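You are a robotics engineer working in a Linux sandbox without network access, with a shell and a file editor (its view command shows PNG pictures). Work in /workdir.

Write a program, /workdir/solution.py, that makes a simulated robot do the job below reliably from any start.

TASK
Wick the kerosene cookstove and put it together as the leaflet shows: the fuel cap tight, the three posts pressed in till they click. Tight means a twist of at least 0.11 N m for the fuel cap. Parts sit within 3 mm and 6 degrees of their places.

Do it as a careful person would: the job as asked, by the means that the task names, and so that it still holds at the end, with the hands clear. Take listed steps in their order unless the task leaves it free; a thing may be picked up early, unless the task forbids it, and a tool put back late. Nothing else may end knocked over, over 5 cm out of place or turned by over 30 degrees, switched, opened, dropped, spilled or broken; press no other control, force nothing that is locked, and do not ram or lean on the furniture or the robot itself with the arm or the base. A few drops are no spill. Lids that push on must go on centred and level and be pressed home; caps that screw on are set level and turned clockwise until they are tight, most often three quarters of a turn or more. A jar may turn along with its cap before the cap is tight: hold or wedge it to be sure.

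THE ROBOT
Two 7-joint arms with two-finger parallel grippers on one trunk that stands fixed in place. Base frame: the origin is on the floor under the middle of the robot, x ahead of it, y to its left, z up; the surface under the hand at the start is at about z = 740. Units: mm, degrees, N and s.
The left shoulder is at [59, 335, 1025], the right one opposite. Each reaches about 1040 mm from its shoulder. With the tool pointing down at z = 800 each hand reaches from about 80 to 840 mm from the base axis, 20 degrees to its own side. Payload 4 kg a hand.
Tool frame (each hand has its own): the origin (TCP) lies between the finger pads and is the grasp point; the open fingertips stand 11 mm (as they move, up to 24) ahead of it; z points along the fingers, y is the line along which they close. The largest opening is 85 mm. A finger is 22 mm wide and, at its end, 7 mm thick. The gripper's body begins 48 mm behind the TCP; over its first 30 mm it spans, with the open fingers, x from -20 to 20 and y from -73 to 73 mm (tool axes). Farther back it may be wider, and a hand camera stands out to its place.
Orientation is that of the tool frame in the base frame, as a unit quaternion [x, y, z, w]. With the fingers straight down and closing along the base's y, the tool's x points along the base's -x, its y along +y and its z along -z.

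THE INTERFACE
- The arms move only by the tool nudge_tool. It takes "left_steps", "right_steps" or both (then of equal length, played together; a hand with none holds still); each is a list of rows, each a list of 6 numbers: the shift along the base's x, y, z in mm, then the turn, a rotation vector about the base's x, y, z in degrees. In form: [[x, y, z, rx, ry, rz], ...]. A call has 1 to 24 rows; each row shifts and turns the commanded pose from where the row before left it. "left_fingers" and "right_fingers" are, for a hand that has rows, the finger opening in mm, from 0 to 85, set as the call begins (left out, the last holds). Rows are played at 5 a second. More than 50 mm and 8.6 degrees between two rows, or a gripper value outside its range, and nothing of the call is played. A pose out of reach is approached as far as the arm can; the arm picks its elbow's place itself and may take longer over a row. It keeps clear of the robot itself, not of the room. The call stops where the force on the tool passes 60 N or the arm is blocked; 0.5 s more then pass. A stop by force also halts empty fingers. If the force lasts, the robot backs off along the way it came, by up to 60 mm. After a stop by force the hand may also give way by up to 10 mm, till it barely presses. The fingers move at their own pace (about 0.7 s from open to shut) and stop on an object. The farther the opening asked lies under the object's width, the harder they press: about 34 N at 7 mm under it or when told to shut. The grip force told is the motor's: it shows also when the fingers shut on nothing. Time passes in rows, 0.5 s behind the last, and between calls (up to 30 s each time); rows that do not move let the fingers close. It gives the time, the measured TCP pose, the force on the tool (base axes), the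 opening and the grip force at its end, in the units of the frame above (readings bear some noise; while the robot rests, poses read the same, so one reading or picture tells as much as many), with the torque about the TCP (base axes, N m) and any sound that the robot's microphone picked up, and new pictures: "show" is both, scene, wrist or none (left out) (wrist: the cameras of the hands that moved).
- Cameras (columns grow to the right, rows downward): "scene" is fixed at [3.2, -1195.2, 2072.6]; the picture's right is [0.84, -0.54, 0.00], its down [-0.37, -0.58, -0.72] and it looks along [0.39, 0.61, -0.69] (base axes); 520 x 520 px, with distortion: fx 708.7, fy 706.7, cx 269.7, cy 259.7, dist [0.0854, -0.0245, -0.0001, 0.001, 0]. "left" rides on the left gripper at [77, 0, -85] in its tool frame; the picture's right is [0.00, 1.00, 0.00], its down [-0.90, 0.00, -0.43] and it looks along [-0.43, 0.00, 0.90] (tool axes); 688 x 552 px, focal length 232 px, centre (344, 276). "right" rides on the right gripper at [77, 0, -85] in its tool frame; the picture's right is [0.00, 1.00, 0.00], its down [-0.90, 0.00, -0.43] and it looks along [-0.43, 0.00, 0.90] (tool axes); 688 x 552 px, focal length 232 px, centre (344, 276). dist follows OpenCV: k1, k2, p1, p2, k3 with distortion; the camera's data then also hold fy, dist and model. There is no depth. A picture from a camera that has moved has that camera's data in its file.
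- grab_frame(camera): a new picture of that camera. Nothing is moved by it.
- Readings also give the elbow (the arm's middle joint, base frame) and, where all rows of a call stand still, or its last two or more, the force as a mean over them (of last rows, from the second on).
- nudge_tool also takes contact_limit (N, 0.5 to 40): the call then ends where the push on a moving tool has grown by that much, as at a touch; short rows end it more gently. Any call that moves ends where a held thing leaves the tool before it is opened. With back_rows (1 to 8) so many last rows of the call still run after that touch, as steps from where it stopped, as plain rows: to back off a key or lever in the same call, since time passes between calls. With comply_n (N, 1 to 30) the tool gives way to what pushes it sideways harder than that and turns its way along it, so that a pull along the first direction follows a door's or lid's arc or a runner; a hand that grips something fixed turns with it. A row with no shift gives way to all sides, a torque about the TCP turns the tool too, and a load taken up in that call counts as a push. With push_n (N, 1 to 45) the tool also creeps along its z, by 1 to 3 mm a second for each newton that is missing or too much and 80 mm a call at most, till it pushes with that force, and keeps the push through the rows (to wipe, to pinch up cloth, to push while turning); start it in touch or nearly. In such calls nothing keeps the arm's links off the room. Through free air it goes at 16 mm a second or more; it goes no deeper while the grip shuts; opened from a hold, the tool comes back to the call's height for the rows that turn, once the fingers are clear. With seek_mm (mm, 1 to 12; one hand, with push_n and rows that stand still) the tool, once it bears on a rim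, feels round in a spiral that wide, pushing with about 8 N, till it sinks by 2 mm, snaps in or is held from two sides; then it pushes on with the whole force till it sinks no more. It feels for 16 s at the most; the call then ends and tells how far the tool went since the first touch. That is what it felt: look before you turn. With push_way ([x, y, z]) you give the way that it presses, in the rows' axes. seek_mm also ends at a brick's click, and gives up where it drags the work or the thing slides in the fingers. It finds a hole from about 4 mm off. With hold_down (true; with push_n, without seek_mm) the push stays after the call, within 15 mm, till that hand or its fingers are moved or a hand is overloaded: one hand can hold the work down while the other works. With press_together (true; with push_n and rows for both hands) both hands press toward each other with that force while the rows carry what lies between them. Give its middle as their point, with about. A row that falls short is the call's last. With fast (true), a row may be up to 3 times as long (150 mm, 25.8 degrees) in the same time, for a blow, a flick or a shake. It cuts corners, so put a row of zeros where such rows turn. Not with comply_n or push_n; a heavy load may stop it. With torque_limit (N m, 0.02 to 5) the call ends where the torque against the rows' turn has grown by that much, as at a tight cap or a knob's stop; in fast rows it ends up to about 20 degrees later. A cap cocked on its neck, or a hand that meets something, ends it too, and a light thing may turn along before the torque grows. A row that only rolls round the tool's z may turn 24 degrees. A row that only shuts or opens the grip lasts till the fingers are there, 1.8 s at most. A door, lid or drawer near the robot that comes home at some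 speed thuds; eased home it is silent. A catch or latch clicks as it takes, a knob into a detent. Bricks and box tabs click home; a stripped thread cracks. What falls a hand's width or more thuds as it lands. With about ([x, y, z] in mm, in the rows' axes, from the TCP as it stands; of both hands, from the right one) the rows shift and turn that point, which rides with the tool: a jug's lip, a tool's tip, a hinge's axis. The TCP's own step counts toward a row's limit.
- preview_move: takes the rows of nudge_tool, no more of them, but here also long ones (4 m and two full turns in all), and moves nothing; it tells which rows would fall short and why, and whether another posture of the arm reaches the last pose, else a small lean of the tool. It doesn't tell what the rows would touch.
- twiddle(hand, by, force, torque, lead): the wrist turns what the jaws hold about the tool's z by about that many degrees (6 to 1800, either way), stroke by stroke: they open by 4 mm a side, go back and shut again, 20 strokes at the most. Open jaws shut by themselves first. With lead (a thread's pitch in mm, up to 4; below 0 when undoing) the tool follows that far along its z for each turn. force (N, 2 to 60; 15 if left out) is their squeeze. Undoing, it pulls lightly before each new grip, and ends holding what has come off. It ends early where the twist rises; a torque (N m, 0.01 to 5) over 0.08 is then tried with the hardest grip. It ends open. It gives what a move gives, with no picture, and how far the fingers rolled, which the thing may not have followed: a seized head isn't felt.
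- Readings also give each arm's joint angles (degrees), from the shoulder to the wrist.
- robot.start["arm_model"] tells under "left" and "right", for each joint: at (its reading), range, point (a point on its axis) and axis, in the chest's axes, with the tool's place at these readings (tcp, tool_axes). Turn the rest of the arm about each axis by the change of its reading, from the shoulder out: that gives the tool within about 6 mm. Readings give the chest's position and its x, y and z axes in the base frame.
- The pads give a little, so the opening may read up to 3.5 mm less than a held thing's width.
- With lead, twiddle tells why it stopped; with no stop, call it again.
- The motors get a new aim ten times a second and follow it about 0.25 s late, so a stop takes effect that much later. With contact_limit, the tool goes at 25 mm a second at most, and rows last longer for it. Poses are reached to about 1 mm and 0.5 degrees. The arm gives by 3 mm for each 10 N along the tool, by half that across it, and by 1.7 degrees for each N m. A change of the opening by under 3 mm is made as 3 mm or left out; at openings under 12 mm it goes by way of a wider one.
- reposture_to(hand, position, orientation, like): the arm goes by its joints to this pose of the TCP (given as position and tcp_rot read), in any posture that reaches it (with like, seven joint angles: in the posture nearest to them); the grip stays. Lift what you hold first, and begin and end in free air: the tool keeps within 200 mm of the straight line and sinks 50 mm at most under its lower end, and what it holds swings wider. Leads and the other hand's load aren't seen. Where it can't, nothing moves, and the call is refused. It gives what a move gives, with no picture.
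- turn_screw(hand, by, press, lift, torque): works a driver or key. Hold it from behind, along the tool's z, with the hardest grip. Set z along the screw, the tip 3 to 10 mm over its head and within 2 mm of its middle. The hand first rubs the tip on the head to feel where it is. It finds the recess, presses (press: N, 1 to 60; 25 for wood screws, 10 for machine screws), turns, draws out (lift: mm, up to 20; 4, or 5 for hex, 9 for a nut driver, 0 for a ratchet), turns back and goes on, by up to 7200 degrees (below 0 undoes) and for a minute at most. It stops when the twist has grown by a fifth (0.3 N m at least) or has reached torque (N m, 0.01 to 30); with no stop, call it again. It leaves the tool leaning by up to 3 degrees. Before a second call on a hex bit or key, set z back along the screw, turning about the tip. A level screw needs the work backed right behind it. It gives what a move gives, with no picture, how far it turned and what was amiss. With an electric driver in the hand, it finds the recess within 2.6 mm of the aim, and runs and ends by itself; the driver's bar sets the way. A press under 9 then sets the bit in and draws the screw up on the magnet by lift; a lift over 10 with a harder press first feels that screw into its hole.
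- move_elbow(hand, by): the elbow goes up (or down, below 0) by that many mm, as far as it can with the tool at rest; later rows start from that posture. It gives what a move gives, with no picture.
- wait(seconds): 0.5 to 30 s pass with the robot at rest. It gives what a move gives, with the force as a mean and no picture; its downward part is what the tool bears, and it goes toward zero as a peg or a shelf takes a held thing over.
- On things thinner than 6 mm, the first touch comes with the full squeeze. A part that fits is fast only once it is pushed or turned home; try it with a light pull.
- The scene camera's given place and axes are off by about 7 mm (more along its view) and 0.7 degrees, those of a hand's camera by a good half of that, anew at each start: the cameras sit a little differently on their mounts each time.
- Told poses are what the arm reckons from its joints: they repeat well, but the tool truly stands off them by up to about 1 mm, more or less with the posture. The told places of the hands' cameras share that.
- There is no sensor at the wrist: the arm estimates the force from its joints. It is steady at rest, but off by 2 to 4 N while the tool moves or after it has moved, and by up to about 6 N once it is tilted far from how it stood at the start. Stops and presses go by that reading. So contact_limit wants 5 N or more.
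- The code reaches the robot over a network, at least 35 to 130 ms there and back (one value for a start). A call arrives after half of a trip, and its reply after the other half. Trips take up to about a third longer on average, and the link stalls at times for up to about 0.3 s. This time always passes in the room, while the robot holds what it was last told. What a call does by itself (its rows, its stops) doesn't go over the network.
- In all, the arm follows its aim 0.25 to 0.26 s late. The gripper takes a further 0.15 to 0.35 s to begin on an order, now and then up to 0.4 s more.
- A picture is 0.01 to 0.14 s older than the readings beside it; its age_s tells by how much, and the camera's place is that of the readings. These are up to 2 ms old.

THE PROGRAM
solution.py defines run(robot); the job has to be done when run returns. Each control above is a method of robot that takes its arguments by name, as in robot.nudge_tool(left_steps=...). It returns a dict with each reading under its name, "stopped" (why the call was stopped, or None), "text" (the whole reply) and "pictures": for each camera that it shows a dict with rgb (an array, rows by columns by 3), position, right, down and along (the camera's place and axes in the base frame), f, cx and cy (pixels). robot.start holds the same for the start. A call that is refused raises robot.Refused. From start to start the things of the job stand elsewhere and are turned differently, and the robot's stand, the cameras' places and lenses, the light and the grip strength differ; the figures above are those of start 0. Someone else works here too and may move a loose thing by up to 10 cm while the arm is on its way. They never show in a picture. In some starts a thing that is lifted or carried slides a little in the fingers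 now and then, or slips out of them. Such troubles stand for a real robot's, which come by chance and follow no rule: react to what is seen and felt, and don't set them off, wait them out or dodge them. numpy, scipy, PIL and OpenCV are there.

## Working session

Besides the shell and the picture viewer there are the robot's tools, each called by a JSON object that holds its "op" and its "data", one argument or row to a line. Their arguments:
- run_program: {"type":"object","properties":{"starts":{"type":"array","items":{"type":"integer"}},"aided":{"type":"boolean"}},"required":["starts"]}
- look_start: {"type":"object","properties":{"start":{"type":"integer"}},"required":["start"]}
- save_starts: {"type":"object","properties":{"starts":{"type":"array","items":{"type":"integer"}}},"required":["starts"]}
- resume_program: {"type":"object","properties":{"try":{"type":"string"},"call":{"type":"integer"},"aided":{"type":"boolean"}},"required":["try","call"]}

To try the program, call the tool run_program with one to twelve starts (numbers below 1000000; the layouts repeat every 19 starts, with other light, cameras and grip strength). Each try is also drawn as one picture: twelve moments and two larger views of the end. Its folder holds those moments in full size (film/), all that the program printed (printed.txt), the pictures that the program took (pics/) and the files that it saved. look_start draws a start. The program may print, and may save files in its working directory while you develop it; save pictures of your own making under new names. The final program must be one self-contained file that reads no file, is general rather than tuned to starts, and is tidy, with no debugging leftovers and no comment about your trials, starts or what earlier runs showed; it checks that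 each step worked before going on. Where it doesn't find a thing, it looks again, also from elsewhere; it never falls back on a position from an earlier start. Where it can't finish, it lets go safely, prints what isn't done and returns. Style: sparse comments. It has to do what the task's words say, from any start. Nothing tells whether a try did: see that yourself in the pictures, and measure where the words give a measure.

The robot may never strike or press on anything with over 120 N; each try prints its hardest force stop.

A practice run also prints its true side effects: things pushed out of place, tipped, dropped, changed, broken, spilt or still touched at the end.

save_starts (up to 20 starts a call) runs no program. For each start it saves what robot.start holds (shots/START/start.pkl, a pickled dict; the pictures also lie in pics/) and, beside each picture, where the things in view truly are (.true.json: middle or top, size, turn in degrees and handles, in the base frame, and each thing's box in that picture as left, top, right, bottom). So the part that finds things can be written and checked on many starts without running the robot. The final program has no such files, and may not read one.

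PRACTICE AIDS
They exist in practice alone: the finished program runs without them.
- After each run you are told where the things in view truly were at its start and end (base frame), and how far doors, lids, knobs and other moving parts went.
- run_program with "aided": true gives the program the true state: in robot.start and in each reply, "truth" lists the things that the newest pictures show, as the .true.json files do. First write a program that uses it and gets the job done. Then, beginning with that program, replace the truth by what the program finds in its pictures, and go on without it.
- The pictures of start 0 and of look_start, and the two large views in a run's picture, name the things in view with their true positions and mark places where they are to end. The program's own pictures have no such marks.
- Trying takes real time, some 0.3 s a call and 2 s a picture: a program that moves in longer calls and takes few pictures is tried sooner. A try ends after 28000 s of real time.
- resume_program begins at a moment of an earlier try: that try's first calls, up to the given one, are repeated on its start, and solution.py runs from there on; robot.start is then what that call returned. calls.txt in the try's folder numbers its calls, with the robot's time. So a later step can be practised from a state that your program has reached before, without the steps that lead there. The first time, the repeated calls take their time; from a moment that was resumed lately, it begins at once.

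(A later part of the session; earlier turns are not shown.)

{"op": "run_program", "data": {
  "starts": [219,220,221,222,223]
}}

```text
start 219: the program ran to its end; ended at 801 s after 501 calls; force stops 0; side effects: none; picture: runs/040_start219/film.png
truly, at the start (base frame, mm): cotton wick middle [645.0, 55.0, 781.0], turned -90.0 degrees; cotton wick middle [645.0, 103.0, 781.0], turned -90.0 degrees; cotton wick middle [645.0, 151.0, 781.0], turned -90.0 degrees; cotton wick middle [645.0, 199.0, 781.0], turned -90.0 degrees; cotton wick middle [597.0, 55.0, 781.0], turned -90.0 degrees; cotton wick middle [597.0, 103.0, 781.0], turned -90.0 degrees; cotton wick middle [597.0, 151.0, 781.0], turned -90.0 degrees; cotton wick middle [597.0, 199.0, 781.0], turned -90.0 degrees; narrow flame sleeve middle [684.0, -298.0, 787.0], turned -170.0 degrees; flame spreader middle [556.0, -160.0, 760.0], turned 92.0 degrees; wide flame sleeve middle [791.0, -490.0, 793.0], turned 6.0 degrees; burner casing middle [828.0, -305.0, 799.0], turned -90.0 degrees; pot ring middle [785.0, 150.0, 764.0], turned -90.0 degrees; fuel cap middle [651.0, -499.0, 761.0], turned 107.0 degrees; stove post middle [615.0, -270.0, 820.0], turned -90.0 degrees; stove post middle [615.0, -330.0, 820.0], turned -90.0 degrees
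truly, at the end (base frame, mm): cotton wick middle [699.0, -136.0, 841.0], turned -44.0 degrees; cotton wick middle [689.0, -110.0, 841.0], turned 145.0 degrees; cotton wick middle [725.0, -74.0, 841.0], turned -27.0 degrees; cotton wick middle [699.0, -85.0, 841.0], turned -151.0 degrees; flame spreader middle [726.0, -110.0, 917.0], turned -177.0 degrees; wide flame sleeve middle [725.0, -110.0, 883.0], turned 44.0 degrees; burner casing middle [724.0, -109.0, 889.0], turned -86.0 degrees; pot ring middle [725.0, -111.0, 949.0], turned -90.0 degrees; fuel cap middle [635.0, -110.0, 834.0], turned -72.0 degrees; stove post middle [808.0, -110.0, 881.0], turned -29.0 degrees; stove post middle [683.0, -38.0, 881.0], turned -57.0 degrees; stove post middle [683.0, -182.0, 881.0], turned -124.0 degrees
the wide flame sleeve slipped out of the hand; trying again
the burner casing slipped out of the hand; trying again
the pot ring slipped out of the hand; trying again

start 220: the program ran to its end; ended at 754 s after 480 calls; force stops 0; side effects: none; picture: runs/040_start220/film.png
truly, at the start (base frame, mm): cotton wick middle [595.0, 105.0, 781.0], turned -90.0 degrees; cotton wick middle [595.0, 153.0, 781.0], turned -90.0 degrees; cotton wick middle [595.0, 201.0, 781.0], turned -90.0 degrees; cotton wick middle [595.0, 249.0, 781.0], turned -90.0 degrees; cotton wick middle [547.0, 105.0, 781.0], turned -90.0 degrees; cotton wick middle [547.0, 153.0, 781.0], turned -90.0 degrees; cotton wick middle [547.0, 201.0, 781.0], turned -90.0 degrees; cotton wick middle [547.0, 249.0, 781.0], turned -90.0 degrees; narrow flame sleeve middle [652.0, -317.0, 787.0], turned 8.0 degrees; flame spreader middle [559.0, -417.0, 764.0], turned -137.0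 degrees; wide flame sleeve middle [748.0, -457.0, 793.0], turned -177.0 degrees; burner casing middle [778.0, -255.0, 799.0], turned -90.0 degrees; pot ring middle [735.0, 200.0, 764.0], turned -90.0 degrees; fuel cap middle [509.0, -335.0, 756.0], turned -149.0 degrees; stove post middle [565.0, -220.0, 820.0], turned -90.0 degrees; stove post middle [565.0, -280.0, 820.0], turned -90.0 degrees
truly, at the end (base frame, mm): flame spreader middle [675.0, -60.0, 917.0], turned -152.0 degrees; wide flame sleeve middle [674.0, -59.0, 883.0], turned -146.0 degrees; burner casing middle [675.0, -60.0, 889.0], turned -45.0 degrees; pot ring middle [675.0, -59.0, 949.0], turned -90.0 degrees; fuel cap middle [585.0, -60.0, 834.0], turned 42.0 degrees; stove post middle [758.0, -60.0, 881.0], turned -133.0 degrees; stove post middle [633.0, 12.0, 881.0], turned -56.0 degrees; stove post middle [633.0, -132.0, 881.0], turned -127.0 degrees
the pot ring is not where it was; trying again

start 221: the program ran to its end; ended at 727 s after 474 calls; force stops 0; side effects: none; picture: runs/040_start221/film.png
truly, at the start (base frame, mm): cotton wick middle [645.0, 205.0, 781.0], turned -90.0 degrees; cotton wick middle [645.0, 253.0, 781.0], turned -90.0 degrees; cotton wick middle [645.0, 301.0, 781.0], turned -90.0 degrees; cotton wick middle [645.0, 349.0, 781.0], turned -90.0 degrees; cotton wick middle [597.0, 205.0, 781.0], turned -90.0 degrees; cotton wick middle [597.0, 253.0, 781.0], turned -90.0 degrees; cotton wick middle [597.0, 301.0, 781.0], turned -90.0 degrees; cotton wick middle [597.0, 349.0, 781.0], turned -90.0 degrees; narrow flame sleeve middle [673.0, -136.0, 787.0], turned 28.0 degrees; flame spreader middle [585.0, -309.0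, 764.0], turned 95.0 degrees; wide flame sleeve middle [806.0, -352.0, 793.0], turned 25.0 degrees; burner casing middle [828.0, -155.0, 799.0], turned -90.0 degrees; pot ring middle [785.0, 300.0, 764.0], turned -90.0 degrees; fuel cap middle [699.0, -372.0, 755.0], turned 149.0 degrees; stove post middle [615.0, -120.0, 820.0], turned -90.0 degrees; stove post middle [615.0, -180.0, 820.0], turned -90.0 degrees
truly, at the end (base frame, mm): cotton wick middle [699.0, 14.0, 841.0], turned -46.0 degrees; narrow flame sleeve middle [725.0, 40.0, 877.0], turned 72.0 degrees; flame spreader middle [725.0, 41.0, 917.0], turned 64.0 degrees; wide flame sleeve middle [726.0, 40.0, 883.0], turned 83.0 degrees; burner casing middle [724.0, 40.0, 889.0], turned -75.0 degrees; pot ring middle [725.0, 40.0, 949.0], turned -90.0 degrees; fuel cap middle [635.0, 40.0, 834.0], turned 58.0 degrees; stove post middle [808.0, 40.0, 881.0], turned -45.0 degrees; stove post middle [683.0, 112.0, 881.0], turned -30.0 degrees; stove post middle [683.0, -32.0, 881.0], turned -119.0 degrees

start 222: the program ran to its end; ended at 683 s after 433 calls; force stops 0; side effects: none; picture: runs/040_start222/film.png
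truly, at the start (base frame, mm): cotton wick middle [545.0, 55.0, 781.0], turned -90.0 degrees; cotton wick middle [545.0, 103.0, 781.0], turned -90.0 degrees; cotton wick middle [545.0, 151.0, 781.0], turned -90.0 degrees; cotton wick middle [545.0, 199.0, 781.0], turned -90.0 degrees; cotton wick middle [497.0, 55.0, 781.0], turned -90.0 degrees; cotton wick middle [497.0, 103.0, 781.0], turned -90.0 degrees; cotton wick middle [497.0, 151.0, 781.0], turned -90.0 degrees; cotton wick middle [497.0, 199.0, 781.0], turned -90.0 degrees; narrow flame sleeve middle [413.0, -152.0, 767.0], turned 95.0 degrees; flame spreader middle [603.0, -281.0, 764.0], turned 128.0 degrees; wide flame sleeve middle [734.0, -470.0, 793.0], turned 94.0 degrees; burner casing middle [728.0, -305.0, 799.0], turned -90.0 degrees; pot ring middle [703.0, 248.0, 764.0], turned 118.0 degrees; fuel cap middle [653.0, -497.0, 761.0], turned -114.0 degrees; stove post middle [515.0, -270.0, 820.0], turned -90.0 degrees; stove post middle [515.0, -330.0, 820.0], turned -90.0 degrees
truly, at the end (base frame, mm): narrow flame sleeve middle [625.0, -110.0, 877.0], turned -75.0 degrees; flame spreader middle [624.0, -111.0, 917.0], turned -172.0 degrees; wide flame sleeve middle [625.0, -110.0, 883.0], turned 140.0 degrees; burner casing middle [625.0, -110.0, 889.0], turned -79.0 degrees; pot ring middle [625.0, -111.0, 949.0], turned 30.0 degrees; fuel cap middle [535.0, -110.0, 834.0], turned 67.0 degrees; stove post middle [708.0, -110.0, 881.0], turned -40.0 degrees; stove post middle [583.0, -38.0, 881.0], turned -160.0 degrees; stove post middle [584.0, -182.0, 881.0], turned -15.0 degrees

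start 223: the program ran to its end; ended at 1864 s after 832 calls; force stops 0; side effects: none; picture: runs/040_start223/film.png
truly, at the start (base frame, mm): cotton wick middle [595.0, 55.0, 781.0], turned -90.0 degrees; cotton wick middle [595.0, 103.0, 781.0], turned -90.0 degrees; cotton wick middle [595.0, 151.0, 781.0], turned -90.0 degrees; cotton wick middle [595.0, 199.0, 781.0], turned -90.0 degrees; cotton wick middle [547.0, 55.0, 781.0], turned -90.0 degrees; cotton wick middle [547.0, 103.0, 781.0], turned -90.0 degrees; cotton wick middle [547.0, 151.0, 781.0], turned -90.0 degrees; cotton wick middle [547.0, 199.0, 781.0], turned -90.0 degrees; narrow flame sleeve middle [691.0, -507.0, 787.0], turned -176.0 degrees; flame spreader middle [580.0, -484.0, 764.0], turned -109.0 degrees; wide flame sleeve middle [805.0, -521.0, 789.0], turned 21.0 degrees; burner casing middle [778.0, -305.0, 799.0], turned -90.0 degrees; pot ring middle [769.0, 234.0, 764.0], turned 9.0 degrees; fuel cap middle [733.0, -411.0, 761.0], turned 100.0 degrees; stove post middle [565.0, -270.0, 820.0], turned -90.0 degrees; stove post middle [565.0, -330.0, 820.0], turned -90.0 degrees
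truly, at the end (base frame, mm): narrow flame sleeve middle [675.0, -110.0, 877.0], turned 155.0 degrees; flame spreader middle [675.0, -109.0, 917.0], turned -133.0 degrees; wide flame sleeve middle [676.0, -109.0, 883.0], turned 8.0 degrees; burner casing middle [675.0, -110.0, 889.0], turned -102.0 degrees; pot ring middle [769.0, 234.0, 764.0], turned 9.0 degrees; fuel cap middle [585.0, -109.0, 834.0], turned -140.0 degrees; stove post middle [758.0, -110.0, 881.0], turned -28.0 degrees; stove post middle [585.0, -333.0, 825.0], turned -76.0 degrees; stove post middle [634.0, -38.0, 881.0], turned -158.0 degrees
the wide flame sleeve is not where it was; trying again
the stove post slipped out of the hand; trying again
the fingers missed the stove post; trying again
the fingers missed the stove post; trying again
the stove post is out of reach; trying again
the stove post is out of reach; trying again
the stove post is out of reach; trying again
the stove post is out of reach; trying again
the stove post is out of reach; trying again
Stopped: the stove post is not to be found. Not done: stove post, pot ring.
```

```bash
cd /workdir; cmp solution.py solution_v8a.py; ls runs/040_start223/pics | grep png | tr '\n' ' ' | cut -c1050-2400
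```

```text
479_right.png 481_right.png 485_right.png 500_right.png 502_right.png 504_right.png 506_right.png 513_left.png 515_left.png 517_left.png 519_left.png 526_right.png 528_right.png 530_right.png 532_right.png 537_left.png 539_left.png 541_left.png 547_right.png 549_right.png 551_right.png 556_left.png 558_left.png 560_left.png 566_right.png 574_right.png 601_right.png 603_right.png 605_right.png 607_right.png 611_left.png 613_left.png 615_left.png 617_left.png 624_right.png 626_right.png 628_right.png 630_right.png 635_left.png 637_left.png 639_left.png 646_right.png 648_right.png 650_right.png 654_left.png 656_left.png 658_left.png 665_right.png 667_right.png 669_right.png 671_right.png 676_left.png 678_left.png 680_left.png 682_left.png 687_right.png 689_right.png 691_right.png 693_right.png 699_left.png 701_left.png 703_left.png 710_right.png 712_right.png 714_right.png 718_left.png 720_left.png 722_left.png 728_right.png 730_right.png 732_right.png 734_right.png 740_left.png 742_left.png 744_left.png 746_left.png 752_right.png 755_right.png 757_right.png 759_right.png 764_left.png 766_left.png 768_left.png 774_right.png 776_right.png 778_right.png 784_left.png 786_left.png 788_left.png 793_right.png 795_right.png 797_right.png 799_right.png 806_left.png 808_left.png 810_left.png 812_left.png 818_right.png 820_right.png 822_right
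```

View /workdir/runs/040_start223/film.png

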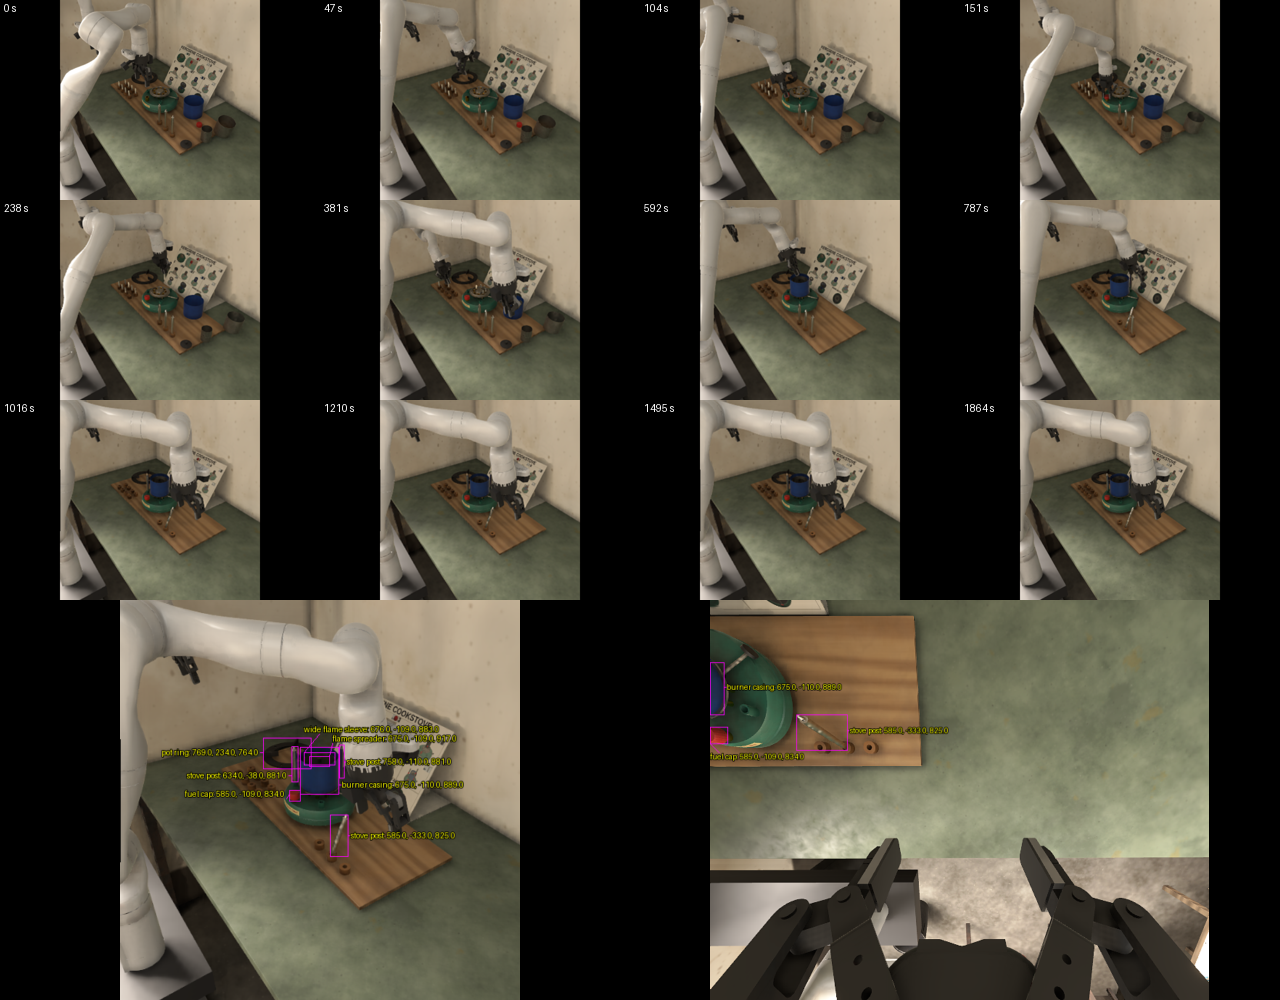

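```bash
cd /workdir && ls && wc -l src/*.py solution.py && cat build.sh
```

```text
build.sh
c9.pkl
c9l.pkl
c9r.pkl
calls.sh
dr.py
ed.py
fit0.py
fit1.py
geo.py
kin.py
lg.sh
lib0.py
lib1.py
m.py
mont.py
mounts.pkl
o0.txt
o1.txt
off.py
p2.py
p3.py
pics
prof.py
runs
shots
solution.py
solution_v6_final.py
solution_v7_final.py
solution_v8a.py
src
src_v3
src_v4
src_v5
src_v6
src_v7
start0
t1.py
t10.py
t11.py
t12.py
t13.py
t14.py
t15.py
t16.py
t2.py
t20.py
t21.py
t22.py
t23.py
t24.py
t25.py
t26.py
t27.py
t28.py
t29.py
t3.py
t30.py
t31.py
t32.py
t33.py
t34.py
t35.py
t36.py
t37.py
t38.py
t39.py
t4.py
t40.py
t41.py
t42.py
t43.py
t5.py
t6.py
t7.py
t8.py
t9.py
tr.py
tw.py
v
vw.py
x_cap.py
x_drop.py
x_flip.py
x_hdr.py
x_press.py
x_probe.py
x_stop.py
x_survey.py
x_unw.py
x_wdrop.py
x_wdrop2.py
x_wdrop3.py
x_wdrop4.py
   280 src/a_geom.py
   200 src/b_view.py
   204 src/c_find.py
   206 src/d_arm.py
   205 src/e_bench.py
   211 src/f_plan.py
   482 src/g_job.py
    17 src/h_run.py
    40 src/z_dev.py
  1789 solution.py
  3634 total
#!/bin/bash
# build.sh [extra dev files]; no args = final (dev(...) lines stripped)
cd /workdir
if [ $# -eq 0 ]; then cat src/[a-y]_*.py | sed '/^\s*dev(/d' > solution.py; else (cat src/[a-y]_*.py | sed 's/^    except Exception as reason:/    except (Trouble, Hopeless) as reason:/'; cat src/z_dev.py $(for f in "$@"; do [ -f $f ] && echo $f; done)) > solution.py; fi
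python -c "import ast;ast.parse(open('solution.py').read())" && wc -l solution.py
```

```bash
cd /workdir && cat src/g_job.py
```

```text
# ---------------------------------------------------------------- the job

# A seat's place on the stove, how deep its part goes in, and how far short of that it may come to bear.
Seat = namedtuple("Seat", "shape place depth slack")
STEPS = ([Seat(CAP, NECK - UP * 5, 6, 1.8)]
         + [Seat(WICK, (*TUBES[k, :2], TANK_TOP), 35, 15) for k in (0, 7, 1, 6, 2, 5, 3, 4)]
         + [Seat(NARROW, UP * PLATE_TOP, 28, 3.2), Seat(SPREADER, UP * (PLATE_TOP + 63), 8, 3.5),
            Seat(WIDE, UP * PLATE_TOP, 75, 3.2), Seat(CASING, UP * PLATE_TOP, 82, 3.2)]
         + [Seat(POST, (*socket[:2], TANK_TOP), 18, 12) for socket in SOCKETS]
         + [Seat(RING, UP * (TANK_TOP + POST_SHOULDER), 12, 5)])
SEARCH_ORDER = (CASING, RING, WIDE, NARROW, SPREADER, CAP, WICK, POST)
NEAR_HOPS = np.vstack([np.zeros(3), polar(2, [0, 180, 60, 240, 120, 300])])
FAR_HOPS = polar(4, [0, 180, 45, 225, 90, 270, 135, 315])
# How far a part may slide along and turn about the tool's axes in the fingers.
PLAY = {CAP: (1.5, 0.3, 2, 0, 0, 0), SPREADER: (1.5, 0.3, 2, 0, 0, 0), NARROW: (3, 0.7, 3, 0, 3, 0),
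        **dict.fromkeys((WIDE, CASING, RING), (3, 0.7, 3, 3, 3, 0))}
TOUCH, FIRST_PUSH = 7.0, 24.0


def is_tight(torques, idle, twist=0.28):
    """Asks for well over the 0.11 N m of the task, since torques are only estimated from the joints."""
    return sum(torque - idle > twist for torque in torques[-5:]) >= 3


class Job:
    def __init__(self, robot):
        self.rig = Rig(robot)
        self.arms = tuple(self.rig.arms.values())
        self.bench, self.last_seen, self.failed, self.stove_checked = None, {}, [], False
        self.stoves = {}  # the stove's pose as each arm reckons it

    def planner(self, thing):
        return Planner(self.bench, self.arms, thing, self.failed)

    # -------- getting about

    def travel(self, arm, goal, fingers=None):
        """Goes straight up, over everything, and straight down to goal."""
        if goal is not self.bench.parking[arm.side]:
            self.park(*(other for other in self.arms if other is not arm))
        riding, ceiling = riding_points(arm.opening, arm.load), self.bench.ceiling()

        def clear(tool):
            if not arm.load:
                return tool
            return raised(tool, riding, self.bench.ceiling(tool(arm.load.pose.p), arm.load.shape.radius + ELBOW_ROOM))

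        start = clear(arm.pose)
        if not arm.at(arm.aloft(start, ceiling), 3, 2):
            arm.follow(start, arm.aloft(start, ceiling))
        arm.fly(clear(goal), ceiling, fingers)
        if not arm.at(goal, 1, 0.5):
            arm.follow(clear(goal), goal)

    def park(self, *arms):
        for arm in arms:
            if not arm.at(self.bench.parking[arm.side], 15, 8):
                self.travel(arm, self.bench.parking[arm.side])

    # -------- looking

    def find_stove(self, arm, middle):
        """Looks down on where the stove seems to be, then from further back and from the sides."""
        for shift in ((0, 0, 0), (-120, 0, 0), (-80, 150, 0), (-80, -150, 0)):
            burner = Pose(middle + shift + UP * PLATE_TOP, tool_axes(arm.heading_to(middle), 25))
            arm.fly(back(burner, 230), 0)
            views = [arm.view()]
            found = fit_stove(spot_stove(views)[0], views)
            if found.support > 0.25:
                return Pose((*found.pose.p[:2], BOARD_Z), found.pose.R)
        raise Hopeless("the stove is not to be seen")

    def survey(self):
        """Finds the stove, calibrates both hand cameras on it and finds the parts."""
        pictures = self.rig.reading["pictures"]
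        middle, _ = spot_stove([View(pictures["scene"])] + [View(pictures[arm.side], arm) for arm in self.arms])
        self.arms[1].fly(parking("right", middle), 0)
        stove, views = self.find_stove(self.arms[0], middle), []
        for arm in self.arms:
            burner, close = Pose(stove.p + UP * PLATE_TOP, tool_axes(arm.heading_to(stove.p), 25)), []
            for distance, roll in ((230, 0), (230, 80), (115, 80), (115, -80), (115, 0)):
                arm.fly(back(burner, distance) @ spin(roll), 0)
                close.append(arm.view())
            self.stoves[arm] = stove = calibrate(arm, stove, close)
            dev('cal', arm.side, fmt(stove), np.round([support(STOVE, stove, [v])[0] for v in close], 2))
            arm.follow(arm.pose + UP * 100)
            views += close[:1] + self.sweep(arm, self.survey_spots(arm))
            arm.fly(parking(arm.side, stove.p), 0)
        self.bench = Bench(stove, views)
        edges = EdgeMap(views, stove.p[:2] + (-330, -600), stove.p[:2] + (300, 560))
        for shape in SEARCH_ORDER:
            self.bench.search(shape, edges)
        for shape in SEARCH_ORDER:
            self.look_for(shape)

    def survey_spots(self, arm):
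        spots = np.array([(-30, -200, 0), (-30, -400, 0), (-200, -400, 0), (-200, -200, 0)])
        return self.stoves[arm].p + spots * MIRROR[arm.side]

    def sweep(self, arm, spots, height=1050):
        views = []
        for x, y, _ in spots:
            arm.fly(Pose((x, y, height), tool_axes(0, np.interp(x, (450, 650), (12, 22)))), 0, 85)
            views.append(arm.view())
        return views

    def look_for(self, shape):
        """Searches for missing parts of the shape round where one was last seen, then everywhere."""
        stove = self.bench.stove.pose.p
        rounds = [self.last_seen.get(shape, stove) + (-30, 0, 0) + polar(75, [45, 135, 225, 315])]
        rounds += [self.survey_spots(arm) for arm in self.arms]
        rounds += [stove + polar(150, [80, 180, 280]) + (-100, 0, 0)]
        rounds += [stove + polar(90, [0, 120, 240]) + (90, y, 0) for y in (-420, 330)]
        for spots in rounds:
            if not self.bench.missing(shape):
                return
            spots = np.clip(spots, (400, stove[1] - 520, 0), (stove[0] + 110, stove[1] + 420, 0))
            middle = spots.mean(0)
            arm = self.arms[int(middle[1] < stove[1])]
            height = max(1020, self.bench.ceiling() + 75)
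            self.travel(arm, Pose((*spots[0, :2], height), tool_axes(0, 22)), 85)
            edges = EdgeMap(self.sweep(arm, spots, height), middle[:2] - 260, middle[:2] + 260, height - 30)
            self.bench.search(shape, edges, aloft=True)

    def look_again(self, thing, view):
        """Refines the thing's pose from close by; forgets a thing that is not where it was."""
        shape = STANDS[thing.shape] if self.bench.in_holder(thing) else thing.shape
        view.screens = self.bench.screens(thing.middle, but=thing)
        older = [] if is_level(thing.pose) and shape is not POST else thing.views
        found = refit(shape, thing.pose, [view] + older)
        if older:
            # The older views may be off as a whole, above all those of the other arm.
            found = fit(shape, found.pose, [view], (2, 2, 0, 0, 0, 0), (5, 3, 2, 1.5), view.camera.R)
        share = support(shape, found.pose, [view])[0]
        dev('again', shape.name, f'{share:.2f}', (found.pose.p - thing.pose.p).round(1), versus(thing.shape, found.pose))
        if shape is thing.shape:
            there = share > 0.3 and colour_fits(shape, found.pose, [view])
        else:
            there = is_filled(HOLDERS[thing.shape], thing.pose, [view])
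        if not there:
            self.bench.forget(thing)
            raise Trouble(f"the {thing.shape.name} is not where it was")
        # A standing post mirrors its surroundings, so that one view places it worse than several did.
        if shape is not STANDS[POST]:
            thing.pose = found.pose

    def check_load(self, arm, view):
        """Measures how the part lies in the fingers. Rods hang straight, and the camera sees them end on."""
        shape, pose, _ = arm.load
        tool = arm.pose
        dev('load', shape.name, 'nominal', versus(shape, tool @ pose))
        if shape in PLAY:
            view.screens = self.bench.screens(tool(pose.p))
            found = fit_shaken(shape, tool @ pose, view, PLAY[shape], tool.R, tool(UP * (tip_reach(arm.opening) - 6)))
            dev('  fit', f'{found.support:.2f}/{found.count}', versus(shape, found.pose))
            if found.support > 0.42:
                arm.load = arm.load._replace(pose=tool.inv @ found.pose)

    def check_stove(self, arm, view):
        """Makes sure that the stove under the held part stands where it stood; else finds it anew."""
        stove = self.stoves[arm]
        view.screens = self.bench.screens(stove.p) + [(arm.load.shape, arm.pose @ arm.load.pose)]
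        found = fit(STOVE, stove, [view], (2, 2, 0, 0, 0, 0), (4, 3, 2, 1.5))
        dev('stove', f'{found.support:.2f}/{found.count}', (found.pose.p - stove.p).round(1))
        checked, self.stove_checked = self.stove_checked, False
        hidden = found.count < 25 or angle(view.camera.p - stove(UP * PLATE_TOP), UP) > 55
        if checked or hidden or found.support > 0.3 and norm(found.pose.p - stove.p) < 2.5:
            return
        self.let_go()
        self.travel(arm, Pose(stove.p + (-70, 0, 280), tool_axes(arm.heading_to(stove.p), 25)), 85)
        view = arm.view()
        rough = Pose(spot_stove([view])[0], stove.R)
        view.screens = [(thing.shape, rough @ stove.inv @ thing.pose) for thing in self.bench.things if thing.fitted]
        found = best_fit(STOVE, [rough @ spin(a) for a in range(-45, 46, 15)], [view], (9, 9, 0, 0, 0, 9))
        if found.support < 0.25:
            raise Hopeless("the stove is no longer to be seen")
        if norm(found.pose(NECK) - stove(NECK)) > 2:
            change = found.pose @ stove.inv
            self.stoves = {other: change @ pose for other, pose in self.stoves.items()}
            for thing in self.bench.things:
                if thing.fitted or thing is self.bench.stove:
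                    thing.pose = change @ thing.pose
        self.stove_checked = True
        raise Trouble("the stove did not show at its place")

    def sits(self, thing, view, fallen):
        """Whether the picture shows the part in its seat."""
        view.screens = self.bench.screens(thing.middle, but=thing)
        if thing.shape is WICK:
            return is_plugged(thing.pose(UP * (TUBES[0, 2] - TANK_TOP)), [view])
        found = fit(thing.shape, thing.pose, [view], (2, 2, 2, 2, 2, 0), (4, 3, 2, 1.5))
        off = found.pose(thing.shape.middle) - thing.middle
        dev('seated', f'{found.support:.2f}/{found.count}', off.round(1), round(found.pose.tilt, 1), versus(thing.shape, thing.pose))
        off, tilt = norm(off * (1, 1, 0.6)), found.pose.tilt
        return off < 3 and tilt < 4 and found.support > (0.41 if fallen else 0.29) + 0.02 * (off + tilt)

    def check_seat(self, arm, thing, fallen):
        """Looks at a part that was let go, if need be twice. One that sits askew is loose again."""
        if self.sits(thing, arm.view(), fallen):
            return
        arm.follow(arm.aloft(back(arm.pose + UP * 20, 35), 0))
        view = arm.view()
        if self.sits(thing, view, fallen):
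            return
        found = fit_shaken(thing.shape, thing.pose + UP * 4, view, (5, 5, 5, 7, 7, 0), np.eye(3), thing.middle)
        self.last_seen[thing.shape] = thing.middle
        thing.pose, thing.fitted = found.pose, False
        if thing.shape is WICK or found.support < 0.42:
            self.bench.things.remove(thing)
        raise Trouble(f"the {thing.shape.name} does not sit in its place")

    # -------- handling

    def reach(self, arm, tool, hops):
        """Brings the open fingers to the pose; where they bear on something, they hop round till they get there."""
        distance = LOOK_BACK - 8
        for goal in (tool + hop for hop in hops):
            arm.follow(back(goal, distance))
            arm.settle(back(goal, distance))
            if arm.follow(goal, stride=4, contact_limit=TOUCH) or arm.at(goal, 2.5, 2):
                arm.settle(goal)
                return True
            distance = norm(arm.pose.p - goal.p) + 5
            dev('reach', (arm.pose.p - tool.p).round(1))
        return False

    def pick(self, thing, move):
        arm, grasp = move.arm, move.grasp
        hold = thing.pose.inv @ move.pick @ grasp.pose
        self.last_seen[thing.shape] = thing.middle
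        self.travel(arm, back(thing.pose @ hold), grasp.opening)
        self.look_again(thing, arm.view())
        # Lit from above, a wick seems to lie higher than it does.
        tool = thing.pose @ hold - UP * 2 * (thing.shape is WICK and thing.is_askew)
        if self.reach(arm, tool, 0.6 * NEAR_HOPS if thing.shape is WICK else NEAR_HOPS[:1]):
            arm.grip(0)
        if arm.opening < 1 or abs(arm.opening - grasp.width) > 3:
            self.bench.forget(thing)
            self.withdraw(arm, grasp.opening)
            raise Trouble(f"the fingers missed the {thing.shape.name}")
        self.bench.things.remove(thing)
        arm.load = Load(thing.shape, grasp.pose.inv, grasp)

    def withdraw(self, arm, opening):
        arm.load = None
        arm.grip(opening)
        arm.follow(arm.aim + UP * 25, stride=10)
        arm.follow(arm.aim + UP * 40)

    def lower(self, arm, pose, seat):
        """Brings the held part down to pose; where it bears on a rim, it hops round till it goes in."""
        tool, height = pose @ arm.load.pose.inv, seat.depth + 4
        ahead = spin(bearing(cross(tool.R[:, 1], UP)))
        # A part that bears a little high wherever it hops has sunk in the fingers.
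        for hop, sunk in [(hop, 0) for hop in NEAR_HOPS] + [(hop, 5) for hop in (*NEAR_HOPS, *FAR_HOPS)]:
            goal = tool + ahead(hop)
            if arm.follow(goal + UP * height, stride=3, contact_limit=TOUCH):
                arm.settle(goal + UP * height)
                if height < 40 or arm.follow(goal + UP * 12, stride=3.5, contact_limit=TOUCH):
                    arm.follow(goal - UP * 3, stride=2, contact_limit=TOUCH)
            height = arm.pose.p[2] - tool.p[2]
            dev('lower', seat.shape.name, hop.round(1), (arm.pose.p - tool.p).round(1))
            if height < min(seat.slack + sunk, max(seat.depth - 3, seat.slack + 1)):
                return
            height += 4
            arm.follow(arm.pose + UP * 5)
        raise Trouble(f"the {seat.shape.name} does not go in")

    def push_straight(self, arm, tool, force):
        """Pushes down till it clicks or the force is reached. The arm yields aslant, so each step steers it back."""
        for _ in range(14):
            if "snap" in self.rig.sounds or arm.read("ft_force")[2] > force or arm.pose.p[2] < tool.p[2] - 6:
                break
            if not arm.play([(*(tool.p - arm.pose.p)[:2], -3.5, *rotvec(tool.R @ arm.pose.R.T))]):
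                break
        arm.follow(arm.pose)
        return "snap" in self.rig.sounds

    def press_post(self, arm, pose):
        """Presses the held post home; one that asks for more than the grip's friction, by its shoulder."""
        grasp = arm.load.grasp
        if self.push_straight(arm, pose @ grasp.pose, FIRST_PUSH):
            return
        arm.load = None
        for shift in (0, 1, -1):
            tool = pose @ on_shoulder(grasp).pose @ Pose(Y * shift)
            arm.grip(released(grasp))
            arm.follow(tool + UP * 4)
            arm.grip(8)
            arm.follow(tool, stride=2)
            arm.grip(0)
            if self.push_straight(arm, tool, 40):
                return
        self.withdraw(arm, grasp.opening)
        self.bench.things.append(Thing(POST, pose))
        raise Hopeless("a post does not click")

    def screw_cap(self, cap):
        """Turns the cap in short strokes, which keep the fingers off the burner plate, till it bears the twist."""
        def tool(arm, roll):
            return self.stoves[arm] @ Pose(NECK + UP * (tip_reach(30) - 4), tool_axes(roll, 0))

        arm = min(self.arms, key=lambda arm: strain(arm.side, back(tool(arm, 0))))

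        def torque():
            return arm.read("ft_torque")[2]

        def regrip():
            arm.grip(37)
            arm.follow(tool(arm, 40))
            arm.settle(tool(arm, 40))
            idle.append(torque())
            arm.grip(0)
            if abs(arm.opening - 30) > 3:
                self.withdraw(arm, 37)
                self.bench.things.remove(cap)
                raise Trouble("the fuel cap is not on its neck")

        self.travel(arm, back(tool(arm, 0), 30), 42)
        arm.follow(tool(arm, 0), stride=4, contact_limit=TOUCH)
        idle, tight = [], False
        for _ in range(24):
            regrip()
            if arm.play([(0, 0, -0.2, 0, 0, -13.3)] * 6, torque_limit=0.42) and torque() < np.median(idle) + 0.27:
                idle.append(torque())
                continue
            # A stop by torque turns the cap back a little, so the last bit goes in measured steps.
            regrip()
            torques = []
            while len(torques) < 26 and not is_tight(torques, np.median(idle)):
                arm.play([(0, 0, 0, 0, 0, -3), np.zeros(6), np.zeros(6)])
                torques.append(torque())
            arm.play([np.zeros(6)] * 5, 37)
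            tight = is_tight(torques, np.median(idle)) and is_tight(torques, torque(), 0.2)
            dev('twists', len(idle), round(np.median(idle), 2), np.round(torques[-8:], 2), torque(), tight)
            if tight:
                break
        self.withdraw(arm, 37)
        home = self.stoves[arm] @ Pose(NECK - UP * 12)
        found = fit(CAP, home, [arm.view()], (0.5, 0.5, 4, 0, 0, 0), (4, 3, 2, 1.5))
        dev('cap', f'{found.support:.2f}', (found.pose.p - home.p).round(1), versus(CAP, found.pose))
        cap.pose = home
        if not tight or found.support > 0.35 and found.pose.p[2] > home.p[2] + 3.3:
            raise Hopeless("the fuel cap does not screw down tight")

    def carry(self, arm, pose, seat):
        self.travel(arm, (pose + UP * (seat.depth + 18)) @ arm.load.grasp.pose)
        view = arm.view()
        self.check_load(arm, view)
        self.check_stove(arm, view)
        self.rig.sounds = ""
        self.lower(arm, pose, seat)

    def install(self, thing, move, seat):
        arm, shape, fallen = move.arm, thing.shape, False
        self.pick(thing, move)
        pose = self.stoves[arm] @ self.bench.stove.pose.inv @ move.put
        try:
            self.carry(arm, pose, seat)
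            if shape is POST:
                self.press_post(arm, pose)
        except Slipped:
            # What slips out right over its seat has most likely fallen into it.
            if norm((arm.pose.p - pose(move.grasp.pose.p))[:2]) > 25:
                raise
            if shape is POST:
                self.bench.things.append(Thing(POST, pose))
                raise
            fallen = True
        self.withdraw(arm, released(move.grasp))
        fitted = Thing(shape, pose, fitted=True)
        self.bench.things.append(fitted)
        if shape is not POST:
            self.check_seat(arm, fitted, fallen)
        if shape is CAP:
            self.screw_cap(fitted)

    def rests_for(self, thing):
        """Where the thing may be stood: a rod in a holder, anything else on a free spot."""
        if thing.shape in HOLDERS:
            return [holder.pose for holder in self.bench.empty_holders(thing.shape)]
        return [Pose(spot) for spot in self.bench.free_spots(thing)]

    def shift(self, thing, move):
        self.pick(thing, move)
        self.put_down(move.arm, move.put)

    def put_down(self, arm, pose):
        shape, _, grasp = arm.load
        depth = HOLDERS[shape].height if shape in HOLDERS else 0
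        self.travel(arm, pose @ grasp.pose + UP * (depth + 25))
        self.check_load(arm, arm.view())
        self.lower(arm, pose, Seat(shape, None, depth + 4, 12))
        self.last_seen[shape] = pose.p
        if round(pose.tilt) in RESTS.get(STANDS.get(shape), ()) + RESTS[shape]:
            self.bench.things.append(Thing(shape, pose))
        self.withdraw(arm, grasp.opening)

    def standing_up(self, thing, targets):
        """The best move to one of the targets, or None. The lie of an askew wick is too uncertain for that."""
        return None if thing.shape is WICK and thing.is_askew else self.planner(thing).move(targets)

    def better_pose(self, thing, target):
        """The best move to a pose that is easier to work from, or None."""
        rests = self.rests_for(thing)
        move = self.standing_up(thing, rests)
        if move or thing.shape is RING or thing.pose.tilt < 60 and thing.shape is not WICK:
            return move
        if thing.shape is SPREADER:
            return self.planner(thing).tipping()
        return self.planner(thing).laying(rests if thing.shape in HOLDERS else [target])

    def detour(self, thing, target):
        """The thing to shift first and its move: this one to a better pose, or a neighbour out of the way."""
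        move = self.better_pose(thing, target)
        if move:
            return thing, move
        loose = [other for other in self.bench.things if other.shape in GRASPS and other.shape not in HOLDERS
                 and not other.fitted and other is not thing]
        for other in sorted(loose, key=lambda other: norm(other.middle - thing.middle))[:3]:
            self.bench.things.remove(other)
            helps = self.better_pose(thing, target)
            self.bench.things.append(other)
            move = helps and self.planner(other).move(self.rests_for(other))
            if move:
                return other, move
        self.bench.forget(thing)
        raise Trouble(f"the {thing.shape.name} is out of reach")

    def candidates(self, shape, target):
        """The loose parts of the shape, the handiest first; what lies on the stove has to go before all others."""
        things = sorted(self.bench.all(shape),
                        key=lambda thing: (thing.pose.tilt > 5, thing.pose.p[0] + norm(thing.pose.p - target.p)))
        if not things:
            raise Hopeless(f"the {shape.name} is not to be found")
        return [thing for thing in things if self.bench.on_stove(thing)] or things

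    def do(self, seat):
        """Gets one part into its seat."""
        shape = lost = seat.shape
        for _ in range(14):
            move, target = None, self.bench.stove.pose @ Pose(seat.place)
            try:
                self.let_go()
                for kind in dict.fromkeys((lost, shape)):
                    self.look_for(kind)
                for thing in self.candidates(shape, target):
                    move = self.standing_up(thing, [target])
                    dev('plan', shape.name, move and (move.arm.side, round(float(move.cost), 1), round(180 - move.grasp.pose.tilt)), fmt(thing.pose))
                    if move:
                        return self.install(thing, move, seat)
                thing, move = self.detour(thing, target)
                dev('detour', thing.shape.name, move.arm.side, round(float(move.cost), 1), fmt(move.put))
                self.shift(thing, move)
            except Trouble as trouble:
                print(f"{trouble}; trying again")
                self.failed += [move] if move else []
                if isinstance(trouble, Slipped):
                    lost, self.last_seen[trouble.shape] = trouble.shape, trouble.place
        raise Hopeless(f"the {shape.name} is not in its place")

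    def let_go(self):
        """Sets down whatever a hand still holds: neatly if it can, else just as it is held."""
        for arm in (arm for arm in self.arms if arm.load):
            thing = Thing(arm.load.shape, arm.pose @ arm.load.pose)
            put = self.planner(thing).putting(arm, self.rests_for(thing))
            with suppress(Trouble):
                if put:
                    self.put_down(arm, put)
                    # A cap that would not go on may be upside down, so it has to be found afresh.
                    if thing.shape is CAP:
                        self.bench.things.remove(*self.bench.all(CAP))
            if arm.load:
                spot, opening = self.bench.free_spots(thing)[0], arm.load.grasp.opening
                tool = arm.pose + (spot - thing.middle) * (1, 1, 0)
                tool = raised(tool - UP * 1000, riding_points(arm.opening, arm.load), spot[2])
                self.travel(arm, tool + UP * 25)
                arm.follow(tool, stride=3, contact_limit=TOUCH)
                self.last_seen[thing.shape] = spot
                self.withdraw(arm, opening)
```

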